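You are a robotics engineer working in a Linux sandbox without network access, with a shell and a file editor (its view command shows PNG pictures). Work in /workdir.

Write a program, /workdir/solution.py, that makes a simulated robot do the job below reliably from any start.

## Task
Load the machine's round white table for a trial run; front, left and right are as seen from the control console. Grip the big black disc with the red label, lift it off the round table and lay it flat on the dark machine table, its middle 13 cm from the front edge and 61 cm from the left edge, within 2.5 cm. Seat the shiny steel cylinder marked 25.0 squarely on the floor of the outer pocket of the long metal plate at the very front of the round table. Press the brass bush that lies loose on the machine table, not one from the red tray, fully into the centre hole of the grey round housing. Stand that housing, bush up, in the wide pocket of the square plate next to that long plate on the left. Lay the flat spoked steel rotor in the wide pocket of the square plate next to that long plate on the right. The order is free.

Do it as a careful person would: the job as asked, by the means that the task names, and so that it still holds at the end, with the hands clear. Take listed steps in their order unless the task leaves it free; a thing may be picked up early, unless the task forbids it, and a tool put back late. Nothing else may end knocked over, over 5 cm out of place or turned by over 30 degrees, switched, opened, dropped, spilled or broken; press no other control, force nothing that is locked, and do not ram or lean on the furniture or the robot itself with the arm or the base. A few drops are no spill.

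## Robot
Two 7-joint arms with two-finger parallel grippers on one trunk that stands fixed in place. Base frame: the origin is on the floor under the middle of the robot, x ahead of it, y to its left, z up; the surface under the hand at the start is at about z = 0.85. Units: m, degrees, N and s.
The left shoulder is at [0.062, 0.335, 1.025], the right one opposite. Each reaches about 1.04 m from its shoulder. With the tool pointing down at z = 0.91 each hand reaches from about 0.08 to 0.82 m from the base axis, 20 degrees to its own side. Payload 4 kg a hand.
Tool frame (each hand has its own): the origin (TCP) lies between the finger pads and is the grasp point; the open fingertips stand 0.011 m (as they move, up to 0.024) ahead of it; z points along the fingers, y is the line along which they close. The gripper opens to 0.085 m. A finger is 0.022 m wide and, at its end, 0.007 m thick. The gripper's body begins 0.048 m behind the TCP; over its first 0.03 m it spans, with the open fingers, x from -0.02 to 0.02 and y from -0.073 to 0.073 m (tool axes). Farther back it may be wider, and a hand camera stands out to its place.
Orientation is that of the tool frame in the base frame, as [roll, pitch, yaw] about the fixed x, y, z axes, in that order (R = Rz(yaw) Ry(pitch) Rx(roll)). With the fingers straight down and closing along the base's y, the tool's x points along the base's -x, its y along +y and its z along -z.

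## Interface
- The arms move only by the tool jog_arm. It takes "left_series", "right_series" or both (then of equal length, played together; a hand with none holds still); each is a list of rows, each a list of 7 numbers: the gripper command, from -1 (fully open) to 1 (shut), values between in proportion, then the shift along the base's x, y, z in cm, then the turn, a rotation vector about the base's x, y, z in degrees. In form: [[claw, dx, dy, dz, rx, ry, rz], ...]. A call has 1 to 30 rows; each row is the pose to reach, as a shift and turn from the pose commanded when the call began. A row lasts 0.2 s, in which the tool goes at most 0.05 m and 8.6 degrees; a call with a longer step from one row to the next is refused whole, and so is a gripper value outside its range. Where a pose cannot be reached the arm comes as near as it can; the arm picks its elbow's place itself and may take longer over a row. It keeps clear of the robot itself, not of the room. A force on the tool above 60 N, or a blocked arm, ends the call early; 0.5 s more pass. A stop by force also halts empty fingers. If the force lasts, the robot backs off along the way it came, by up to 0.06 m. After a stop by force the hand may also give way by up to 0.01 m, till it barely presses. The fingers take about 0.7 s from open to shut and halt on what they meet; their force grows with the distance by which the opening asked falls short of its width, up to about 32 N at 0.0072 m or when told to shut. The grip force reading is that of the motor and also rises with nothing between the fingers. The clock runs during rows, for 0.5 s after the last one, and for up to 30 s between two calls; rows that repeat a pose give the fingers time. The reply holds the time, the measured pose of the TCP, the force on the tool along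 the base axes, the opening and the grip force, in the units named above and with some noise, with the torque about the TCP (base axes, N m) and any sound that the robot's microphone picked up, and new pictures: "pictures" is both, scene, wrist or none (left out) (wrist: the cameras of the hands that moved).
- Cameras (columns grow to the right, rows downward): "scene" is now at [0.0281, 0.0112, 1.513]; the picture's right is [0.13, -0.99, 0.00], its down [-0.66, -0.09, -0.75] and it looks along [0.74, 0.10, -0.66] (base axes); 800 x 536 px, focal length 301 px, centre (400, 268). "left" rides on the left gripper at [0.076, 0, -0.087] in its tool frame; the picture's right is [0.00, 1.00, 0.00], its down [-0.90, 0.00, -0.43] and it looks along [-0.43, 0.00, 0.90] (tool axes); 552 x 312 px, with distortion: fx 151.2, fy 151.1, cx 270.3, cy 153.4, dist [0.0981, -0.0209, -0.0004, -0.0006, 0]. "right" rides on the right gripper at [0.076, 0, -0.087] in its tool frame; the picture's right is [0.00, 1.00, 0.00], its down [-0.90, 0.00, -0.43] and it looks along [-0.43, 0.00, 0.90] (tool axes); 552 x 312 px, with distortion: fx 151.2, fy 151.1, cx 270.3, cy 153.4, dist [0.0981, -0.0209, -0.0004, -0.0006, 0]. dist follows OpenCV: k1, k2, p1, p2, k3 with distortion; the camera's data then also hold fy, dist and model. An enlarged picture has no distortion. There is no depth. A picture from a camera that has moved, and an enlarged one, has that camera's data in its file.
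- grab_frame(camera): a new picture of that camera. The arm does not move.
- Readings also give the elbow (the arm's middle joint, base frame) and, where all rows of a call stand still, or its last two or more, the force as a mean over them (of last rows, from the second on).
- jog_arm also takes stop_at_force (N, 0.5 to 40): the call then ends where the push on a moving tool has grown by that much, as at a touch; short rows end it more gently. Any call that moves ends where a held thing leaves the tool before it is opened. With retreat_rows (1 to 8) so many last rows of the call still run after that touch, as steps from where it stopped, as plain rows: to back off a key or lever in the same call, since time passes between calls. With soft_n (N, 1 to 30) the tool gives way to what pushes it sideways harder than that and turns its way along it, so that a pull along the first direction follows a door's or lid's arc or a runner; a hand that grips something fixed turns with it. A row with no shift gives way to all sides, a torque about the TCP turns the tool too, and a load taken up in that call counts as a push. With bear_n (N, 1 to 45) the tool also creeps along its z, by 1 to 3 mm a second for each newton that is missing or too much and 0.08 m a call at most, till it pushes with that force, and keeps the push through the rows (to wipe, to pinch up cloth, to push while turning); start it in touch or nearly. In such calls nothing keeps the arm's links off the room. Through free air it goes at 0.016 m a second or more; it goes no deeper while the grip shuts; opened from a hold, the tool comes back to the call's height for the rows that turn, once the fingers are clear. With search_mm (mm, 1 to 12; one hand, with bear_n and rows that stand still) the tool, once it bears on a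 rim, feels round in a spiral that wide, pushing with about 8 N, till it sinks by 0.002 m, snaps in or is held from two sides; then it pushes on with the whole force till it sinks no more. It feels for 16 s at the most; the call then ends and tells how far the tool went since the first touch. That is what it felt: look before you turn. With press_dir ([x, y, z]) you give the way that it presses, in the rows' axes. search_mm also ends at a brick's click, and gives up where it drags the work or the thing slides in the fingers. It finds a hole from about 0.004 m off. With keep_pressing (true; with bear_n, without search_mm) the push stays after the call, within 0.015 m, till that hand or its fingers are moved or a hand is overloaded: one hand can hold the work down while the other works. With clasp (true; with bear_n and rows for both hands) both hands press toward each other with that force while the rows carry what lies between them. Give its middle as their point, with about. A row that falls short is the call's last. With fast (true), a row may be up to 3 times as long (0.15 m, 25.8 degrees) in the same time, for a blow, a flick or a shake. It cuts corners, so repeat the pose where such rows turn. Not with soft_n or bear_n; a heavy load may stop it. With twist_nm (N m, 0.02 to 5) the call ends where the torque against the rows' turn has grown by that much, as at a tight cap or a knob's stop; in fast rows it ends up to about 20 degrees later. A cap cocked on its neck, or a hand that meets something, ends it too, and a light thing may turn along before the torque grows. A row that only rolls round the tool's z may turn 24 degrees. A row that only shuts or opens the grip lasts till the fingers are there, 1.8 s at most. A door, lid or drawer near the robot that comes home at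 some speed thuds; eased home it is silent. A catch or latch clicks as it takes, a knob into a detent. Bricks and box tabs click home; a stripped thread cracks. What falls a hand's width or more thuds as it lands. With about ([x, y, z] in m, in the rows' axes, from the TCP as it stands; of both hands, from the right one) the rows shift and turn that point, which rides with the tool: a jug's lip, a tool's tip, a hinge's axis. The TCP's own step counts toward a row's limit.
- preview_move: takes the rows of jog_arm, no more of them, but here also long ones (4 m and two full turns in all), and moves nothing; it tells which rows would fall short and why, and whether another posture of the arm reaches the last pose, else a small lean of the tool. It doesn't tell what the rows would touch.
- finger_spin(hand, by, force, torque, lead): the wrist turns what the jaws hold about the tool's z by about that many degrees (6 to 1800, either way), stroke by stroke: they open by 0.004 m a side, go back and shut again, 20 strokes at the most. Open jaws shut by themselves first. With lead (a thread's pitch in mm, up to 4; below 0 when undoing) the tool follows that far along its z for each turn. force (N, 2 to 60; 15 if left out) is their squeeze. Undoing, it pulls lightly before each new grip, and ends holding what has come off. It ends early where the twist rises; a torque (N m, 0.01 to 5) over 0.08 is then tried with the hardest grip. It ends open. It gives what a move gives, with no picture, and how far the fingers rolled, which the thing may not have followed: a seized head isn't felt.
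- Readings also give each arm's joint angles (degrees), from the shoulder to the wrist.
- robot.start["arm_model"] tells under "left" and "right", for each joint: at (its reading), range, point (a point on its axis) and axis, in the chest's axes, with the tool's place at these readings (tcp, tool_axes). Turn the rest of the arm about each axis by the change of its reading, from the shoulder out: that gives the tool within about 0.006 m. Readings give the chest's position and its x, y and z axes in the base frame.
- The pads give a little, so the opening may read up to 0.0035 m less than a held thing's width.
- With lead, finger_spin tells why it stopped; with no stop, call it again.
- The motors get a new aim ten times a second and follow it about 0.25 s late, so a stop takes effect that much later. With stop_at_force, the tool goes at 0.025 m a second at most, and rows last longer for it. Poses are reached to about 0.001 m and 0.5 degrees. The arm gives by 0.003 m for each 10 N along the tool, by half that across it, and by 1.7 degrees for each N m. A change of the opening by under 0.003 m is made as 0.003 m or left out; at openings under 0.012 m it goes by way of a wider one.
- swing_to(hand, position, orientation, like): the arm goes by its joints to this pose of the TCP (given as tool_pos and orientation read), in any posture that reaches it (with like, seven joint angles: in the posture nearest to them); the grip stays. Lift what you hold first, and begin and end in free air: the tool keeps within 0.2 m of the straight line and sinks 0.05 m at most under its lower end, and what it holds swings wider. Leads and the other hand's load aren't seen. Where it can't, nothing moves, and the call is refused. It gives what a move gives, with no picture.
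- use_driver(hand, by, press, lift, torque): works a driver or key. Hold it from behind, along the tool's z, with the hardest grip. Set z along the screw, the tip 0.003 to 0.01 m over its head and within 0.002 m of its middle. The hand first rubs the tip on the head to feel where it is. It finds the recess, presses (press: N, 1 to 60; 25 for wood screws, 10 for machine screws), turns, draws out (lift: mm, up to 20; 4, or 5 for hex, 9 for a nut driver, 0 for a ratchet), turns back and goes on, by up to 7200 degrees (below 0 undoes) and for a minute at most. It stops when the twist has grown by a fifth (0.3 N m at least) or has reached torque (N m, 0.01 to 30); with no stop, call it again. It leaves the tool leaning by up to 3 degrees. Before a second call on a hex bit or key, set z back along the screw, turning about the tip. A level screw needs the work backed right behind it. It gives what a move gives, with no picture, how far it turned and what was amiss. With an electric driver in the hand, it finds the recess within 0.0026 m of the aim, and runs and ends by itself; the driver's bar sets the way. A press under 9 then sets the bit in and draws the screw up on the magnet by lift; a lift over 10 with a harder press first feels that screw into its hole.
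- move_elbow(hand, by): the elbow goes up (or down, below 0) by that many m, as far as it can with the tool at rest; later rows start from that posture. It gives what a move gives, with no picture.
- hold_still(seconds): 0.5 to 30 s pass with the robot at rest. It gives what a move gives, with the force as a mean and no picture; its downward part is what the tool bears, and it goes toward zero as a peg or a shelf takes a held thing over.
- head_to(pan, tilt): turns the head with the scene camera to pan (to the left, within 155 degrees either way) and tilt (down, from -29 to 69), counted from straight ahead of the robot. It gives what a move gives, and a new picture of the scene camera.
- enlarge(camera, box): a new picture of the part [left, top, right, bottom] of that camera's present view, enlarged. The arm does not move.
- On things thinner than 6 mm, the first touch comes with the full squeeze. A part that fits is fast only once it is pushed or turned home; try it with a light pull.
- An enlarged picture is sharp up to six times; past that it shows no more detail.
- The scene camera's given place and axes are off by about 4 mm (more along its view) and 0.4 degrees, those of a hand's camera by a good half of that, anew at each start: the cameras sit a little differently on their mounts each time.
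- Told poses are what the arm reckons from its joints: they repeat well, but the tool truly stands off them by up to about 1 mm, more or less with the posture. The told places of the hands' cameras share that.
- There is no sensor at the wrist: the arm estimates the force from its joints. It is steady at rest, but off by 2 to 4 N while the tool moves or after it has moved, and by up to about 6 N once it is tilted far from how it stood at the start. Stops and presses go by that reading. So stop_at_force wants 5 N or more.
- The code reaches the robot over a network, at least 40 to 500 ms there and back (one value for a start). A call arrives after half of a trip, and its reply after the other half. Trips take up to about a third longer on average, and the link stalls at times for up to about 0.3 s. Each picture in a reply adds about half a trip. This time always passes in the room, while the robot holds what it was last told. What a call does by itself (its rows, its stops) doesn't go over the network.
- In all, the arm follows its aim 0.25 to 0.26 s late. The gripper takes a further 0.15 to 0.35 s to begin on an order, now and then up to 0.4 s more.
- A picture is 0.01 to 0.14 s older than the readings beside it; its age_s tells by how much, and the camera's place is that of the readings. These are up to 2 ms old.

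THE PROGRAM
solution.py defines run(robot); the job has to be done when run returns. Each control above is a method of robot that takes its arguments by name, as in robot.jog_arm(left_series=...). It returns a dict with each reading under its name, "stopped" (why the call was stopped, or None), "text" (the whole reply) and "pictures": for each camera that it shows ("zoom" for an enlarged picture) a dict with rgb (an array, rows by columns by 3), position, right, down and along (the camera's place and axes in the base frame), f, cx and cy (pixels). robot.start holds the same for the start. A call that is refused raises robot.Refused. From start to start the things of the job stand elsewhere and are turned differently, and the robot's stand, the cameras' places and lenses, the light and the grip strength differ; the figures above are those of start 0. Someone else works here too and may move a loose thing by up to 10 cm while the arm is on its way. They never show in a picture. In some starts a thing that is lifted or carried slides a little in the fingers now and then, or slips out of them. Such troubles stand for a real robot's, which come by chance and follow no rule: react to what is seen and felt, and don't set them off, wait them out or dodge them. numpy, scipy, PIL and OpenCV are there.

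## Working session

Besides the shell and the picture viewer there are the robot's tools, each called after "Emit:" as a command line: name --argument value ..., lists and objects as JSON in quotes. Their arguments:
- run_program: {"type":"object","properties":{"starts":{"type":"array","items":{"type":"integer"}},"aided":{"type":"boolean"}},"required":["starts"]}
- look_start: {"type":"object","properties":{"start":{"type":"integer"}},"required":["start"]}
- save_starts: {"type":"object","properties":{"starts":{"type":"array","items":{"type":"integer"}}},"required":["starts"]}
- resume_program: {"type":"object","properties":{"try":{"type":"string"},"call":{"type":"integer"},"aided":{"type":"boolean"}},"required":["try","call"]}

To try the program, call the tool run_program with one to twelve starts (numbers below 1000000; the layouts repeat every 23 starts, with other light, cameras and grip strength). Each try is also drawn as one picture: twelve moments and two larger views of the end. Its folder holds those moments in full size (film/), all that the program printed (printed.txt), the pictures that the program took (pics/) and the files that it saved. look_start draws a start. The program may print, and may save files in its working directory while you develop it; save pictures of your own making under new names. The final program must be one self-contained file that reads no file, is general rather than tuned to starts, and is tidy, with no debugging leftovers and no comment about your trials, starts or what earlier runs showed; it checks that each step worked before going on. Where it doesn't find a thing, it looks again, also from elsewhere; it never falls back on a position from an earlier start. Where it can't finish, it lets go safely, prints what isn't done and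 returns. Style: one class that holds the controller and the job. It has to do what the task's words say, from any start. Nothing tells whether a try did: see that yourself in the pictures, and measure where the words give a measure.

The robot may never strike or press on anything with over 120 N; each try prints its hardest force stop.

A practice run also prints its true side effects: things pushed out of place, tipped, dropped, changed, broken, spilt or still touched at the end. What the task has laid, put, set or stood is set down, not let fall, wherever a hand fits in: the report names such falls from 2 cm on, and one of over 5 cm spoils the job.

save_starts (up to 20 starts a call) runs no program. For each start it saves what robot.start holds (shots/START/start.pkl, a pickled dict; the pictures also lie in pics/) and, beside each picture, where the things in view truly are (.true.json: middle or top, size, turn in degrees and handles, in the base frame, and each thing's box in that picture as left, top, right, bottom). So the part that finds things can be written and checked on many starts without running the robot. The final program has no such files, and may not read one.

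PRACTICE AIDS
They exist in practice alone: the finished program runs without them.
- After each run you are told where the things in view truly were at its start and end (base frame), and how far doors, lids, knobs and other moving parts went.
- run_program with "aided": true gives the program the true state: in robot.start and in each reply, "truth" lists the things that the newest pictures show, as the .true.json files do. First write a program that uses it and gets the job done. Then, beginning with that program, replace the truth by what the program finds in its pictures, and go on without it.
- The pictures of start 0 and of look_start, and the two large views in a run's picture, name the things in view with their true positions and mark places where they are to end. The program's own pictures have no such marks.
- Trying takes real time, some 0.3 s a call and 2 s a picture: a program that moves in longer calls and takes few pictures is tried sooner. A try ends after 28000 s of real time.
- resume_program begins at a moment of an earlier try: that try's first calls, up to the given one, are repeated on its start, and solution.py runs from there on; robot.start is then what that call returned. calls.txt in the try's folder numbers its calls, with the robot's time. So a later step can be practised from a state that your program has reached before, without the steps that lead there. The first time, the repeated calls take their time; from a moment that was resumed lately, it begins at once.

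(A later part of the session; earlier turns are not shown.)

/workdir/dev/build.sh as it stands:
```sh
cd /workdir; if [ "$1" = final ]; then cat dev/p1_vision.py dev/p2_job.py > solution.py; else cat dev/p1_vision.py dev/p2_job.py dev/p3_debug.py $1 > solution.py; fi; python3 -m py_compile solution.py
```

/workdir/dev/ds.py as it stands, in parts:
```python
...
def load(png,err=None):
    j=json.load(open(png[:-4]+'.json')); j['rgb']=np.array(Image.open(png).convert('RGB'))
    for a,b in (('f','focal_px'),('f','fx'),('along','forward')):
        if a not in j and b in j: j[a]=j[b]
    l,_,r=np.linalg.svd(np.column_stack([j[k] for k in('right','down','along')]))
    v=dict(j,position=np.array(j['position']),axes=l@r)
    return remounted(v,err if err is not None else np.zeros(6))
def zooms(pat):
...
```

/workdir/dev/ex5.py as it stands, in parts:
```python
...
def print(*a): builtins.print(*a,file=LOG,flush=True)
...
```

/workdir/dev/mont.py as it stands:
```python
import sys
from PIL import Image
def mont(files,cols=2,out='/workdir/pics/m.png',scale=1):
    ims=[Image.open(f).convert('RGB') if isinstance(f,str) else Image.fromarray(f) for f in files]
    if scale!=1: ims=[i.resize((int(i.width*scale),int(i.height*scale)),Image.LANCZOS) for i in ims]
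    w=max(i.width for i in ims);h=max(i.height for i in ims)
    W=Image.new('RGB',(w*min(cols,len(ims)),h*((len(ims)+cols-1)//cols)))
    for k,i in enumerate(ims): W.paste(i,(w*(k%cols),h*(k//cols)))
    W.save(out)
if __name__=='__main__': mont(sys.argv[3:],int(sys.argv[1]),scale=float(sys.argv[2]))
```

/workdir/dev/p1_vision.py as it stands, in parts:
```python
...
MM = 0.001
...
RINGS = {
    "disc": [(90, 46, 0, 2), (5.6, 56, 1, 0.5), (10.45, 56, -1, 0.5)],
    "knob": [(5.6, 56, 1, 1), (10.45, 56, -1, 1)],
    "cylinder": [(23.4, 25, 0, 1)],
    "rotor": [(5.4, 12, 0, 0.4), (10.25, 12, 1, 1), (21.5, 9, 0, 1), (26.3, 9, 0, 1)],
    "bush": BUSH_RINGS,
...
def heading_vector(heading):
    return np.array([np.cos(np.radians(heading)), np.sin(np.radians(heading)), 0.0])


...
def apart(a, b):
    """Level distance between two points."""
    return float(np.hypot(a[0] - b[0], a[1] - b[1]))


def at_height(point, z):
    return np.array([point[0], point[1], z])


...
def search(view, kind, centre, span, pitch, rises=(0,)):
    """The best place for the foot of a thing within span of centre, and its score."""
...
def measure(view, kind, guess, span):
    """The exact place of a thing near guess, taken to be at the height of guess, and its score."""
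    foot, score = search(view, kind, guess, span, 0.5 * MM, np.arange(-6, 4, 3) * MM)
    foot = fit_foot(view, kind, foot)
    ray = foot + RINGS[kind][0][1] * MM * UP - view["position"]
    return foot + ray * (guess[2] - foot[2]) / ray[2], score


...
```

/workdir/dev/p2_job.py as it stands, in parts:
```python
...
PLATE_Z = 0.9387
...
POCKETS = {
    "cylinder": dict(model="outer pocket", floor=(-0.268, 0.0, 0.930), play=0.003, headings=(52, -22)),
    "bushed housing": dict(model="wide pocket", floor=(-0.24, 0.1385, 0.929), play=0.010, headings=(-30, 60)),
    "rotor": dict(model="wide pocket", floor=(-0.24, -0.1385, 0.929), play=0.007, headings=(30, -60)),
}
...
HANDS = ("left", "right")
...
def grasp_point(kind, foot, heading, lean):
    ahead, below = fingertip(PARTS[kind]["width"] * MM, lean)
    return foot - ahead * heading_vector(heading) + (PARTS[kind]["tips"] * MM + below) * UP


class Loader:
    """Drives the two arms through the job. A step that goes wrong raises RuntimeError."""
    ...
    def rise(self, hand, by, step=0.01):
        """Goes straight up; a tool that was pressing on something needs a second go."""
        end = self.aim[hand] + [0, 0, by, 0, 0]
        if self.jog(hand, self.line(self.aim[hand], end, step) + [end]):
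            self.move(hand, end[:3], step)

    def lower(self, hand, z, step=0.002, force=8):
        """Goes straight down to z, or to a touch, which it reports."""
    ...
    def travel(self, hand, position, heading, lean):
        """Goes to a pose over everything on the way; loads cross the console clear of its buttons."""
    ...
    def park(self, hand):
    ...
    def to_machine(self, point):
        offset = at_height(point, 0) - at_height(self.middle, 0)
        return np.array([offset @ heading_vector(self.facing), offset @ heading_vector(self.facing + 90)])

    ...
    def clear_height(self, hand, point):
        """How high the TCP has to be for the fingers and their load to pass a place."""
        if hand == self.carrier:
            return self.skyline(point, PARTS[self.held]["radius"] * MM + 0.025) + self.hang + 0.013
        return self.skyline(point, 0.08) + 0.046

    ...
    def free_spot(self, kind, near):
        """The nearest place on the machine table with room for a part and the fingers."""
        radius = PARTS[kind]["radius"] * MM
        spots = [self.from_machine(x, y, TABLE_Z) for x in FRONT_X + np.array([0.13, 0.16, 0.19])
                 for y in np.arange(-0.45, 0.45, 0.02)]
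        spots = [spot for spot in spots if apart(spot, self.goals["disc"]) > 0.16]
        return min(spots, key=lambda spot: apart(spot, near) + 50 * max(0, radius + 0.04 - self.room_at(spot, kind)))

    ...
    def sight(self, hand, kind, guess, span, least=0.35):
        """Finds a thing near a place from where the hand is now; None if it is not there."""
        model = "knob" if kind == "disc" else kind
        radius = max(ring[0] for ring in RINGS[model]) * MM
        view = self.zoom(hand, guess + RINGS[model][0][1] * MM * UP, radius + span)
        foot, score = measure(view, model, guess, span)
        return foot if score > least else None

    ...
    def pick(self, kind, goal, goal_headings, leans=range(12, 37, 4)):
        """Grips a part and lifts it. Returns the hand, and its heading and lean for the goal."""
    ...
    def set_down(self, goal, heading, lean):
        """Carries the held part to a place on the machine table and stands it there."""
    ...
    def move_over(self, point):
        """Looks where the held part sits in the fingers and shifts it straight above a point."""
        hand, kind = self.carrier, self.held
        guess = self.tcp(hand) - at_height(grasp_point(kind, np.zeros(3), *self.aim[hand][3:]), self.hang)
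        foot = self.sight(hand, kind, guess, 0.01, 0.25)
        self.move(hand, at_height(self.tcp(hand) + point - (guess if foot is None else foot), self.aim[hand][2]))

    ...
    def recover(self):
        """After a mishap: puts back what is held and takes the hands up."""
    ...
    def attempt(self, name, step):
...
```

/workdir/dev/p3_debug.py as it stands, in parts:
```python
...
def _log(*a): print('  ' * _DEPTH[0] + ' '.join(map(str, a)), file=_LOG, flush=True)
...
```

```bash
cd /workdir && cat > dev/stress.py <<'E'

_NAME={'disc':'disc','cylinder':'setting master','rotor':'rotor','bush':'brass bush','housing':'tall housing','bushed housing':'tall housing'}
def _true(self,kind):
    c,t,z=self.robot.seen[_NAME[kind]]; return np.array([c[0],c[1],z[0]]),t
def _work(self):
    self.attempt("find", self.find_machine); self.attempt("look", self.look_round); self.attempt("disc", self.move_disc)
    self.goals['housing']=self.goals['bushed housing']; POCKETS['housing']=POCKETS['bushed housing']
    n=0; dead=set()
    for rnd in range(10):
        for kind in ('cylinder','rotor','housing','bush'):
            if kind in dead: continue
            home=self.free_spot(kind,self.places[kind]); n+=1
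            try:
                if kind=='bush':
                    goal=self.places['housing']
                    if goal[2]>.86: continue
                    hand,heading,lean=self.pick(kind,goal,range(-60,61,20),leans=(0,8)); t0=self.readings['time_s']
                    self.travel(hand, at_height(goal, self.clear_height(hand, goal)), heading, lean)
                    self.sight(hand,'housing',goal,.01); self.move_over(goal); self.lower(hand,self.aim[hand][2]-.006,step=.0005); self.rise(hand,.006)
                else:
                    floor=self.goals[kind]
                    hand,heading,lean=self.pick(kind,floor,POCKETS[kind]['headings']); t0=self.readings['time_s']
                    short = grasp_point(kind, floor - 0.055 * heading_vector(heading), heading, lean)
                    self.travel(hand, at_height(short, self.clear_height(hand, short)), heading, lean)
                    self.move_over(floor); self.lower(hand,PLATE_Z+self.hang+.006,step=.003); self.rise(hand,.03)
                self.set_down(home,self.origin[1],lean)
            except RuntimeError as e:
                tcp=min((self.tcp(h) for h in HANDS),key=lambda p:abs(p[1]))
                try:
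                    self.recover(); [self.park(h) for h in HANDS]
                except RuntimeError as e2: _log('X2',e2)
                self.robot.grab_frame(camera='scene')
                p,t=_true(self,kind)
                _log('EVENT',n,kind,str(e)[-28:],'tcp',np.round(self.to_machine(tcp)*1000),round(tcp[2]*1000-35),'lies',np.round(self.to_machine(p)*1000),p[2],'tilt',t)
                self.places[kind]=p
                if t>8 or p[2]<.84 or (kind=='rotor' and .92<p[2]<.935): dead.add(kind)
    _log('EVENT total',n)
Loader.work=_work
E
sh dev/build.sh dev/stress.py
```

```text
(no output)
```

Emit:
run_program --starts '[1,4,6]' --aided true

```text
start 1: the program ran to its end; ended at 1571 s after 742 calls; force stops 0; side effects: master is still touched; master was dropped, not set down; disc doesn't lie flat; disc was let fall 3 cm into its place; rotor was let fall 3 cm into its place; picture: runs/013_start1/film.png
truly, at the start (base frame, m): disc middle [0.68, -0.135, 0.967], turned -90.0 degrees; machine table front top [0.298, -0.14, 0.85], turned -90.0 degrees; setting master middle [0.198, -0.056, 0.862], turned 171.0 degrees; first housing nest top [0.632, -0.1, 0.93], turned 180.0 degrees; tall housing middle [0.213, -0.144, 0.865], turned -41.0 degrees; sixth wide nest top [0.66, 0.038, 0.929], turned 150.0 degrees; rotor middle [0.356, -0.471, 0.856], turned 37.0 degrees; first wide nest top [0.66, -0.239, 0.929], turned -150.0 degrees; index button middle [0.506, -0.3, 0.911], slid to -0.0 (shut 0.0, open 0.005); ram button middle [0.506, -0.355, 0.911], slid to -0.0 (shut 0.0, open 0.005); brass bush middle [0.35, -0.24, 0.856], turned -90.0 degrees; gauge button middle [0.506, -0.41, 0.911], slid to -0.0 (shut 0.0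, open 0.005); cycle button middle [0.506, -0.465, 0.911], slid to -0.0 (shut 0.0, open 0.005); reset button middle [0.506, -0.52, 0.911], slid to -0.0 (shut 0.0, open 0.005); housing middle [0.766, 0.132, 0.943], turned -52.0 degrees; emergency stop middle [0.506, -0.585, 0.932], slid to 0.0 (shut 0.0, open 0.008)
truly, at the end (base frame, m): disc middle [0.644, -0.114, 0.975], turned -103.0 degrees; machine table front top [0.298, -0.14, 0.85], turned -90.0 degrees; setting master middle [0.108, -0.085, 0.752], turned -2.0 degrees; first housing nest top [0.632, -0.1, 0.93], turned -180.0 degrees; tall housing middle [0.33, -0.049, 0.865], turned -66.0 degrees; sixth wide nest top [0.66, 0.038, 0.929], turned 150.0 degrees; rotor middle [0.36, -0.267, 0.856], turned 121.0 degrees; first wide nest top [0.66, -0.239, 0.929], turned -150.0 degrees; brass bush middle [0.332, -0.189, 0.856], turned -82.0 degrees; index button middle [0.506, -0.3, 0.911], slid to -0.0 (shut 0.0, open 0.005); ram button middle [0.506, -0.355, 0.911], slid to -0.0 (shut 0.0, open 0.005); gauge button middle [0.506, -0.41, 0.911], slid to -0.0 (shut 0.0, open 0.005); housing middle [0.485, 0.584, 0.867], turned -6.0 degrees; housing middle [0.485, 0.645, 0.867], turned -43.0 degrees; brass bush middle [0.468, 0.499, 0.86], turned -90.0 degrees; housing middle [0.485, 0.706, 0.867], turned -80.0 degrees
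truly, parts that move: index button slides from 0 (shut) to 5 (open) mm: -0 at the start, -0 to -0 on the way, -0 at the end; ram button slides from 0 (shut) to 5 (open) mm: -0 at the start, -0 to -0 on the way, -0 at the end; gauge button slides from 0 (shut) to 5 (open) mm: -0 at the start, -0 to -0 on the way, -0 at the end; cycle button slides from 0 (shut) to 5 (open) mm: -0 at the start, -0 to -0 on the way, -0 at the end; reset button slides from 0 (shut) to 5 (open) mm: -0 at the start, -0 to -0 on the way, -0 at the end; emergency stop slides from 0 (shut) to 8 (open) mm: 0 at the start, 0 to 0 on the way, 0 at the end; lamp switch turns from 0 (shut) to 90 (open) degrees: 90 at the start, 90 to 90 on the way, 90 at the end; near box flap turns from 0 (shut) to 175 (open) degrees: 158.1 at the start, 158.1 to 158.1 on the way, 158.1 at the end
Trying to disc: the disc slipped out of the fingers
Trying to disc: the disc is not to be found
Trying to disc: the disc is not to be found
Trying to disc: the disc is not to be found

start 4: the program ran to its end; ended at 2104 s after 851 calls; force stops 0; side effects: tall housing was let fall 4 cm into its place; picture: runs/013_start4/film.png
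truly, at the start (base frame, m): disc middle [0.68, -0.135, 0.967], turned -90.0 degrees; machine table front top [0.298, -0.14, 0.85], turned -90.0 degrees; setting master middle [0.395, -0.356, 0.862], turned 166.0 degrees; first housing nest top [0.632, -0.1, 0.93], turned 180.0 degrees; tall housing middle [0.371, -0.13, 0.865], turned 46.0 degrees; sixth wide nest top [0.66, 0.039, 0.929], turned 150.0 degrees; rotor middle [0.403, -0.531, 0.856], turned -141.0 degrees; first wide nest top [0.66, -0.238, 0.929], turned -150.0 degrees; ram button middle [0.506, -0.355, 0.911], slid to -0.0 (shut 0.0, open 0.005); gauge button middle [0.506, -0.41, 0.911], slid to -0.0 (shut 0.0, open 0.005); index button middle [0.506, -0.3, 0.911], slid to -0.0 (shut 0.0, open 0.005); cycle button middle [0.506, -0.465, 0.911], slid to -0.0 (shut 0.0, open 0.005); reset button middle [0.506, -0.52, 0.911], slid to -0.0 (shut 0.0, open 0.005); emergency stop middle [0.506, -0.585, 0.932], slid to 0.0 (shut 0.0, open 0.008); brass bush middle [0.35, -0.24, 0.856], turned -90.0 degrees; lamp switch middle [0.506, -0.66, 0.916], turned to 90.0 degrees (shut 0.0, open 90.0)
truly, at the end (base frame, m): disc middle [0.302, 0.145, 0.878], turned -90.0 degrees; machine table front top [0.298, -0.14, 0.85], turned -90.0 degrees; setting master middle [0.378, -0.164, 0.862], turned -70.0 degrees; first housing nest top [0.632, -0.1, 0.93], turned 180.0 degrees; tall housing middle [0.369, -0.062, 0.865], turned 71.0 degrees; sixth wide nest top [0.66, 0.039, 0.929], turned 150.0 degrees; rotor middle [0.363, -0.33, 0.856], turned -140.0 degrees; first wide nest top [0.66, -0.238, 0.929], turned -150.0 degrees; brass bush middle [0.333, -0.231, 0.856], turned -70.0 degrees; index button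 middle [0.506, -0.3, 0.911], slid to -0.0 (shut 0.0, open 0.005); ram button middle [0.506, -0.355, 0.911], slid to -0.0 (shut 0.0, open 0.005); gauge button middle [0.506, -0.41, 0.911], slid to -0.0 (shut 0.0, open 0.005); cycle button middle [0.506, -0.465, 0.911], slid to -0.0 (shut 0.0, open 0.005); housing middle [0.485, 0.584, 0.867], turned -6.0 degrees; housing middle [0.485, 0.645, 0.867], turned -43.0 degrees; brass bush middle [0.468, 0.499, 0.86], turned -90.0 degrees
truly, parts that move: ram button slides from 0 (shut) to 5 (open) mm: -0 at the start, -0 to -0 on the way, -0 at the end; gauge button slides from 0 (shut) to 5 (open) mm: -0 at the start, -0 to -0 on the way, -0 at the end; index button slides from 0 (shut) to 5 (open) mm: -0 at the start, -0 to -0 on the way, -0 at the end; cycle button slides from 0 (shut) to 5 (open) mm: -0 at the start, -0 to -0 on the way, -0 at the end; reset button slides from 0 (shut) to 5 (open) mm: -0 at the start, -0 to -0 on the way, -0 at the end; emergency stop slides from 0 (shut) to 8 (open) mm: 0 at the start, 0 to 0 on the way, 0 at the end; lamp switch turns from 0 (shut) to 90 (open) degrees: 90 at the start, 90 to 90 on the way, 90 at the end; near box flap turns from 0 (shut) to 175 (open) degrees: 158.1 at the start, 158.1 to 158.1 on the way, 158.1 at the end
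Trying to disc: the disc slipped out of the fingers
Trying to disc: the disc slipped out of the fingers
Trying to disc: the disc is no longer in its place
Trying to disc: the disc is no longer in its place

start 6: the program ran to its end; ended at 1294 s after 629 calls; force stops 0; side effects: tall housing tipped; disc was let fall 3 cm into its place; picture: runs/013_start6/film.png
truly, at the start (base frame, m): disc middle [0.73, -0.085, 0.967], turned -90.0 degrees; machine table front top [0.348, -0.09, 0.85], turned -90.0 degrees; setting master middle [0.257, -0.2, 0.862], turned -101.0 degrees; first housing nest top [0.682, -0.05, 0.93], turned 180.0 degrees; tall housing middle [0.432, -0.047, 0.865], turned -114.0 degrees; sixth wide nest top [0.71, 0.088, 0.929], turned 150.0 degrees; rotor middle [0.455, -0.438, 0.856], turned 152.0 degrees; first wide nest top [0.71, -0.189, 0.929], turned -150.0 degrees; index button middle [0.556, -0.25, 0.911], slid to -0.0 (shut 0.0, open 0.005); ram button middle [0.556, -0.305, 0.911], slid to -0.0 (shut 0.0, open 0.005); brass bush middle [0.4, -0.19, 0.856], turned -90.0 degrees; gauge button middle [0.556, -0.36, 0.911], slid to -0.0 (shut 0.0, open 0.005); cycle button middle [0.556, -0.415, 0.911], slid to -0.0 (shut 0.0, open 0.005); reset button middle [0.556, -0.47, 0.911], slid to -0.0 (shut 0.0, open 0.005); emergency stop middle [0.556, -0.535, 0.932], slid to 0.0 (shut 0.0, open 0.008)
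truly, at the end (base frame, m): disc middle [0.727, -0.066, 0.967], turned -92.0 degrees; machine table front top [0.348, -0.09, 0.85], turned -90.0 degrees; setting master middle [0.258, -0.203, 0.862], turned -98.0 degrees; first housing nest top [0.682, -0.05, 0.93], turned 180.0 degrees; tall housing middle [0.435, 0.081, 0.872], turned -126.0 degrees; sixth wide nest top [0.71, 0.088, 0.929], turned 150.0 degrees; rotor middle [0.412, -0.341, 0.856], turned 146.0 degrees; first wide nest top [0.71, -0.189, 0.929], turned -150.0 degrees; brass bush middle [0.411, -0.082, 0.856], turned -105.0 degrees; index button middle [0.556, -0.25, 0.911], slid to -0.0 (shut 0.0, open 0.005); ram button middle [0.556, -0.305, 0.911], slid to -0.0 (shut 0.0, open 0.005); gauge button middle [0.556, -0.36, 0.911], slid to -0.0 (shut 0.0, open 0.005); brass bush middle [0.518, 0.549, 0.86], turned -90.0 degrees; housing middle [0.535, 0.634, 0.867], turned -6.0 degrees; brass bush middle [0.518, 0.515, 0.86], turned -90.0 degrees; housing middle [0.535, 0.695, 0.867], turned -43.0 degrees
truly, parts that move: index button slides from 0 (shut) to 5 (open) mm: -0 at the start, -0 to -0 on the way, -0 at the end; ram button slides from 0 (shut) to 5 (open) mm: -0 at the start, -0 to -0 on the way, -0 at the end; gauge button slides from 0 (shut) to 5 (open) mm: -0 at the start, -0 to -0 on the way, -0 at the end; cycle button slides from 0 (shut) to 5 (open) mm: -0 at the start, -0 to -0 on the way, -0 at the end; reset button slides from 0 (shut) to 5 (open) mm: -0 at the start, -0 to -0 on the way, -0 at the end; emergency stop slides from 0 (shut) to 8 (open) mm: 0 at the start, 0 to 0 on the way, 0 at the end; lamp switch turns from 0 (shut) to 90 (open) degrees: 90 at the start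, 90 to 90 on the way, 90 at the end; near box flap turns from 0 (shut) to 175 (open) degrees: 158.1 at the start, 158.1 to 158.1 on the way, 158.1 at the end
Trying to disc: the disc slipped out of the fingers
Trying to disc: the disc is not to be found
Trying to disc: the disc is not to be found
Trying to disc: the disc is not to be found
```

```bash
cd /workdir; for s in 1 4 6; do echo s$s; grep -h "EVENT\|X2" runs/013_start$s/log.txt | sed 's/^ *EVENT//'; done
```

```text
s1
 1 cylinder r slipped out of the fingers tcp [-667.   36.] 917 lies [-704.   42.] 0.85 tilt 0
 5 cylinder pose is now the measured one tcp [-372.  -28.] 982 lies [-703.   43.] 0.85 tilt 0
 6 rotor r slipped out of the fingers tcp [-497. -169.] 956 lies [-506. -194.] 0.85 tilt 0
 7 housing not get there: it fell short tcp [-271.   95.] 978 lies [-602.  -29.] 0.85 tilt 0
X2 something is in the way of the cylinder
 9 cylinder not get there: it fell short tcp [-368.  -26.] 985 lies [-711.   36.] 0.842 tilt 58
 10 rotor r slipped out of the fingers tcp [-703.   41.] 898 lies [-506. -194.] 0.85 tilt 0
 13 rotor r slipped out of the fingers tcp [-542. -211.] 887 lies [-542. -200.] 0.85 tilt 0
X2 the housing slipped out of the fingers
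 14 housing not get there: it fell short tcp [-271.   96.] 978 lies [-583.   -6.] 0.85 tilt 0
 17 housing g slipped out of the fingers tcp [-584.   -7.] 895 lies [-575.   14.] 0.85 tilt 0
 19 rotor r slipped out of the fingers tcp [-475. -123.] 957 lies [-506. -144.] 0.85 tilt 0
 27 bush h slipped out of the fingers tcp [-571.  -56.] 912 lies [-575.  -84.] 0.85 tilt 0
 29 housing g slipped out of the fingers tcp [-573.   11.] 896 lies [-571.   46.] 0.85 tilt 0
 31 rotor r slipped out of the fingers tcp [-526. -154.] 938 lies [-544. -167.] 0.85 tilt 0
 total 33
s4
 9 cylinder r slipped out of the fingers tcp [-509. -166.] 964 lies [-514. -185.] 0.85 tilt 0
 12 bush h slipped out of the fingers tcp [-543. -102.] 911 lies [-540. -120.] 0.85 tilt 0
 17 cylinder r slipped out of the fingers tcp [-539. -210.] 901 lies [-531. -193.] 0.85 tilt 0
 19 housing g slipped out of the fingers tcp [-526.   -5.] 950 lies [-516.   10.] 0.85 tilt 0
 22 rotor r slipped out of the fingers tcp [-542. -430.] 885 lies [-542. -430.] 0.85 tilt 0
 25 cylinder r slipped out of the fingers tcp [-521. -152.] 949 lies [-526.  -64.] 0.85 tilt 180
 26 rotor r slipped out of the fingers tcp [-542. -430.] 885 lies [-542. -429.] 0.85 tilt 0
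 29 rotor r slipped out of the fingers tcp [-526. -339.] 916 lies [-533. -380.] 0.85 tilt 0
 32 rotor r slipped out of the fingers tcp [-514. -252.] 953 lies [-504. -229.] 0.85 tilt 0
 36 housing g slipped out of the fingers tcp [-521.   43.] 958 lies [-534.   38.] 0.85 tilt 0
 total 37
s6
 1 cylinder not get there: it fell short tcp [-329.   28.] 978 lies [-696. -149.] 0.85 tilt 0
 2 rotor r slipped out of the fingers tcp [-543. -370.] 889 lies [-543. -371.] 0.85 tilt 0
 5 cylinder not get there: it fell short tcp [-330.   27.] 976 lies [-697. -148.] 0.85 tilt 0
 6 rotor r slipped out of the fingers tcp [-543. -370.] 885 lies [-543. -371.] 0.85 tilt 0
 7 housing g slipped out of the fingers tcp [-479.   84.] 965 lies [-508.   68.] 0.85 tilt 0
 8 bush h slipped out of the fingers tcp [-551.  -60.] 912 lies [-541.  -31.] 0.85 tilt 0
X2 something is in the way of the cylinder
 9 cylinder not get there: it fell short tcp [-329.   27.] 977 lies [-698. -150.] 0.848 tilt 17
 10 rotor r slipped out of the fingers tcp [-694. -152.] 900 lies [-543. -371.] 0.85 tilt 0
 11 housing g slipped out of the fingers tcp [-463.   91.] 965 lies [-522.   92.] 0.841 tilt 90
 13 rotor r slipped out of the fingers tcp [-521. -277.] 933 lies [-526. -293.] 0.85 tilt 0
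 total 26
```

```bash
cd /workdir/dev && cat > t5.py <<'E'
from ds import *
from mont import mont
fs=[]
for s in (1,4,6):
    Z=[z for z in zooms(f'013_start{s}') if z['model']=='knob']
    for z in Z[2:7]: print(s,z['n'],z['stack'][-2],z['guess'],z['found'],z['score'],z['true'])
    fs+= [z['file'] for z in Z if z['score']<.5][:2]
mont(fs,3,scale=.6)
E
python3 t5.py; grep -h "search disc" ../runs/013_start[16]/log.txt | grep 938 | cut -c1-110; for s in 1 4 6; do grep -h -B3 -A1 "held thing left" ../runs/013_start$s/log.txt | grep "jog\|TRUE disc" | head -4 | sed 's/^ *//; s/ J ([^)]*)//' | cut -c1-110; done
```

```text
4 67 inspect [ 0.6778 -0.1269  0.9387] [ 0.6798 -0.1344  0.9357] 0.9839 (array([ 0.68 , -0.135,  0.967]), 0, [0.939, 0.995])
4 71 pick [ 0.68   -0.1344  0.9387] [ 0.68   -0.1339  0.9387] 0.9251 (array([ 0.68 , -0.135,  0.967]), 0, [0.939, 0.995])
4 82 inspect [0.2985 0.1598 0.85  ] [0.302  0.1463 0.844 ] 0.877 (array([0.302, 0.145, 0.878]), 0, [0.85, 0.906])
4 89 inspect [0.3056 0.1456 0.85  ] [0.3021 0.1466 0.844 ] 0.8397 (array([0.302, 0.145, 0.878]), 0, [0.85, 0.906])
4 93 pick [0.3023 0.1466 0.85  ] [0.3043 0.1466 0.853 ] 0.2716 (array([0.302, 0.145, 0.878]), 0, [0.85, 0.906])
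    = search disc [680.8 -89.0 938.7] (0.145,0.22) -> ([672.8 -125.0 938.7],0.6829)
    = search disc [702.8 -96.8 938.7] (0.145,0.22) -> ([672.8 -124.8 938.7],0.6861)
    = search disc [702.8 -96.8 938.7] (0.145,0.22) -> ([640.8 -102.8 938.7],0.3939)
      = search disc [702.8 -96.8 938.7] (0.145,0.22) -> ([640.8 -102.8 938.7],0.3949)
        = search disc [702.8 -96.8 938.7] (0.145,0.22) -> ([640.8 -102.8 938.7],0.3945)
        = search disc [702.8 -96.8 938.7] (0.145,0.22) -> ([640.8 -102.8 938.7],0.3945)
    = search disc [702.8 -96.8 938.7] (0.145,0.22) -> ([640.8 -102.8 938.7],0.3951)
      = search disc [702.8 -96.8 938.7] (0.145,0.22) -> ([640.8 -102.8 938.7],0.3947)
        = search disc [702.8 -96.8 938.7] (0.145,0.22) -> ([640.8 -102.8 938.7],0.3936)
        = search disc [702.8 -96.8 938.7] (0.145,0.22) -> ([640.8 -102.8 938.7],0.3946)
    = search disc [702.8 -96.8 938.7] (0.145,0.22) -> ([640.8 -102.8 938.7],0.3948)
      = search disc [702.8 -96.8 938.7] (0.145,0.22) -> ([640.8 -102.8 938.7],0.3945)
        = search disc [702.8 -96.8 938.7] (0.145,0.22) -> ([640.8 -102.8 938.7],0.3943)
        = search disc [702.8 -96.8 938.7] (0.145,0.22) -> ([640.8 -102.8 938.7],0.3952)
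    = search disc [725.8 -43.1 938.7] (0.145,0.22) -> ([719.8 -77.1 938.7],0.6405)
    = search disc [752.8 -50.0 938.7] (0.145,0.22) -> ([720.8 -76.0 938.7],0.6402)
    = search disc [752.8 -50.0 938.7] (0.145,0.22) -> ([706.8 -62.0 938.7],0.3626)
      = search disc [752.8 -50.0 938.7] (0.145,0.22) -> ([706.8 -62.0 938.7],0.3639)
        = search disc [752.8 -50.0 938.7] (0.145,0.22) -> ([706.8 -62.0 938.7],0.3661)
        = search disc [752.8 -50.0 938.7] (0.145,0.22) -> ([706.8 -62.0 938.7],0.3649)
    = search disc [752.8 -50.0 938.7] (0.145,0.22) -> ([706.8 -62.0 938.7],0.3666)
      = search disc [752.8 -50.0 938.7] (0.145,0.22) -> ([706.8 -62.0 938.7],0.3626)
        = search disc [752.8 -50.0 938.7] (0.145,0.22) -> ([706.8 -62.0 938.7],0.366)
        = search disc [752.8 -50.0 938.7] (0.145,0.22) -> ([706.8 -62.0 938.7],0.3663)
    = search disc [752.8 -50.0 938.7] (0.145,0.22) -> ([706.8 -62.0 938.7],0.365)
      = search disc [752.8 -50.0 938.7] (0.145,0.22) -> ([706.8 -62.0 938.7],0.3655)
        = search disc [752.8 -50.0 938.7] (0.145,0.22) -> ([706.8 -62.0 938.7],0.3652)
        = search disc [752.8 -50.0 938.7] (0.145,0.22) -> ([706.8 -62.0 938.7],0.365)
TRUE disc [0.68, -0.136, 0.976] 0 [0.948, 1.004]
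#56 jog_a r 122.5 [609.2 -104.2 1051.0] (179.8,-11.9,0.1) F (0.5,-2.2,-1.7) w 0.0  stopped in row 7 (right han
TRUE disc [0.638, -0.116, 0.975] 8 [0.934, 1.016]
#118 jog_a r 191.5 [197.0 -58.0 895.3] (179.7,-11.9,50) F (-0.3,-1.9,-7) w 48.0  
TRUE disc [0.68, -0.134, 0.976] 0 [0.948, 1.004]
#57 jog_a r 136.5 [666.6 -128.1 1050.3] (-179.9,-12.2,0.1) F (0.2,0,0.7) w 0.0  stopped in row 3 (right hand):
TRUE disc [0.68, -0.135, 0.967] 0 [0.939, 0.995]
#76 jog_a r 181.2 [328.7 114.4 1001.3] (-179.9,-11.9,0) F (0.4,0.4,-6.6) w 22.8  
TRUE disc [0.73, -0.085, 0.978] 0 [0.95, 1.006]
#63 jog_a r 126.1 [667.7 -58.6 1050.4] (179.9,-16,19.8) F (-0.1,-1.6,1.6) w 0.0  stopped in row 6 (right hand)
TRUE disc [0.699, -0.071, 0.976] 6 [0.937, 1.015]
#154 jog_a r 270.3 [413.1 -421.9 905.4] (180,-11.9,0) F (0.7,-2.5,-0.4) w 53.2  
```

View /workdir/pics/m.png

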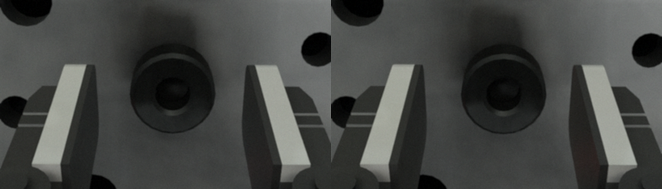

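```bash
cd /workdir/dev && cat > t6.py <<'E'
from ds import *
RINGS['k2']=[(5.6,56,0,1),(10.45,56,0,1)]
RINGS['k3']=[(10.45,56,0,2),(5.6,56,0,.5),(4.5,55,0,.5)]
for z in zooms('01[0-3]*'):
    if z['model']=='knob' and z['run'][-1] in '4693':
        v=load(z['file'],z['err']); o=[]
        for k in('knob','k2','k3'):
            f,s=measure(v,k,z['guess'],.03 if 'inspect' in z['stack'] else .01); o.append('%.2f %.1f'%(s,apart(f,z['true'][0])*1000))
        print(z['run'][1:3],z['run'][-2:],z['stack'][-2][:4],'|'.join(o),end=' ;; ')
print()
seen=set(); T=[];F=[]
for z in zooms('01[1-3]*'):
    if z['cam']=='scene' and 'disc' in z['T']:
        c,t,zz=z['T']['disc']; key=(z['run'],tuple(np.round(z['guess'],1)),tuple(c))
        if key in seen: continue
        seen.add(key); v=load(z['file']); o=[]
        inside=(abs(c-z['guess'])[:2]<[.145,.22]).all()
        for p,r in((2,(0,)),(4,(0,10*MM)),(6,(0,10*MM))):
            f,s=search(v,'disc',z['guess'],(.145,.22),p*MM,r); o.append(round(s,2))
        (T if inside else F).append(o+([t,zz[0],round(apart(f,c)*1000)] if inside else []))
print('true',[t for t in T if t[3] or t[4]<.9],np.min([t[:3] for t in T if not t[3]],0)); print('false',np.max(F,0))
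E
python3 t6.py; sed -n '/#79 /,/#86 /p' ../runs/012_start19/log.txt | grep "jog\|TRUE\|= sight" | sed 's/^ *//; s/ J ([^)]*)//' | cut -c1-110
```

```text
11 t3 loca 0.99 1.3|0.98 1.3|0.94 1.1 ;; 11 t3 loca 0.99 1.1|0.98 1.1|0.93 1.3 ;; 11 t3 pick 0.74 1.2|0.83 1.1|0.82 1.1 ;; 11 t3 loca 0.82 1.7|0.87 1.7|0.82 2.2 ;; 11 t4 loca 0.98 1.1|0.96 1.1|0.89 1.0 ;; 11 t4 pick 0.79 1.8|0.68 2.0|0.63 1.7 ;; 11 t4 loca 0.76 1.6|0.79 1.3|0.75 1.4 ;; 11 t6 loca 0.99 1.3|0.98 1.3|0.93 1.8 ;; 11 t6 pick 0.94 0.5|0.88 0.5|0.83 0.4 ;; 11 t6 loca 0.89 1.7|0.87 1.3|0.81 1.9 ;; 12 19 insp 0.97 0.3|0.93 0.3|0.87 0.5 ;; 12 19 pick 0.87 0.4|0.80 0.5|0.76 1.0 ;; 12 19 insp 0.74 0.7|0.82 1.0|0.74 1.2 ;; 12 t4 insp 0.99 1.2|0.97 1.2|0.91 1.4 ;; 12 t4 pick 0.87 1.6|0.75 1.6|0.71 1.3 ;; 12 t4 insp 0.87 1.3|0.84 1.3|0.79 1.4 ;; 12 t6 insp 0.98 1.4|0.97 1.4|0.92 1.2 ;; 12 t6 pick 0.94 1.9|0.86 1.8|0.83 1.7 ;; 12 t6 insp 0.98 1.5|0.96 1.5|0.90 1.9 ;; 12 t6 pick 0.93 1.9|0.85 1.7|0.80 1.4 ;; 12 t6 insp 0.73 0.7|0.86 0.8|0.83 0.8 ;; 13 t4 insp 0.98 1.1|0.96 1.1|0.90 1.0 ;; 13 t4 pick 0.91 1.3|0.83 1.3|0.78 1.6 ;; 13 t4 insp 0.98 0.6|0.96 0.6|0.90 0.5 ;; 13 t4 pick 0.92 1.2|0.85 1.3|0.79 1.4 ;; 13 t4 insp 0.88 1.7|0.86 1.6|0.79 1.3 ;; 13 t4 insp 0.85 1.6|0.87 1.6|0.80 1.8 ;; 13 t4 pick 0.27 2.3|0.64 1.6|0.77 1.7 ;; 13 t4 insp 0.84 1.2|0.86 1.6|0.79 2.2 ;; 13 t4 insp 0.88 2.0|0.86 1.7|0.79 2.1 ;; 13 t4 pick 0.30 2.5|0.60 1.5|0.74 1.7 ;; 13 t6 insp 0.99 1.6|0.97 1.6|0.93 1.6 ;; 13 t6 pick 0.92 1.1|0.85 0.8|0.81 0.7 ;; 
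true [[0.72, 0.55, 0.41, 0, 0.85, 3], [0.71, 0.51, 0.39, 0, 0.85, 9], [0.7, 0.47, 0.32, 0, 0.85, 8], [0.68, 0.51, 0.37, 0, 0.85, 4], [0.39, 0.34, 0.3, 8, 0.934, 9], [0.69, 0.51, 0.35, 0, 0.85, 7], [0.36, 0.31, 0.27, 6, 0.936, 26]] [0.6  0.36 0.28]
false [0.34 0.21 0.21]
#79 jog_a r 166.0 [651.2 -42.4 1012.0] (-179.8,-16.1,52.1) F (-3.3,-0.8,-1.8) w 47.5  
TRUE setting master [0.652, -0.04, 0.993] 5 [0.979, 1.008]
= sight right outer pocket [685.8 1.7 930.0] -> [682.0 -0.3 930.0]
TRUE setting master [0.652, -0.04, 0.994] 5 [0.979, 1.008]
= sight right cylinder [651.7 -41.8 978.3] -> [650.9 -41.9 978.3]
#82 jog_a r 168.3 [681.3 -1.0 1012.4] (-179.8,-16.1,52.1) F (-3.8,-2.7,-2.2) w 47.5  
TRUE setting master [0.682, 0.001, 0.994] 5 [0.979, 1.008]
#83 jog_a r 170.8 [681.9 -1.0 979.9] (-179.8,-16.1,52.1) F (-1.9,-1.4,-1.3) w 47.5 {'stop_at_force': 8} 
TRUE setting master [0.683, 0.001, 0.961] 5 [0.946, 0.976]
#84 jog_a r 175.5 [682.3 -1.0 969.9] (180,-16.5,52.1) F (-4.9,0,-2.1) w 47.5 {'stop_at_force': 8} stopped in r
TRUE setting master [0.683, 0.001, 0.951] 6 [0.936, 0.966]
#85 jog_a r 177.4 [682.1 -1.0 969.7] (179.3,-16.3,52.3) F (-6,-1.1,6.5) w 47.5 {'bear_n': 9} 
TRUE setting master [0.683, 0.001, 0.951] 5 [0.936, 0.966]
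#86 jog_a r 186.4 [681.0 -3.4 964.1] (-178.9,-16.9,52) F (-3.1,2.8,-0.3) w 47.5 {'bear_n': 12, 'search_mm': 3}
```

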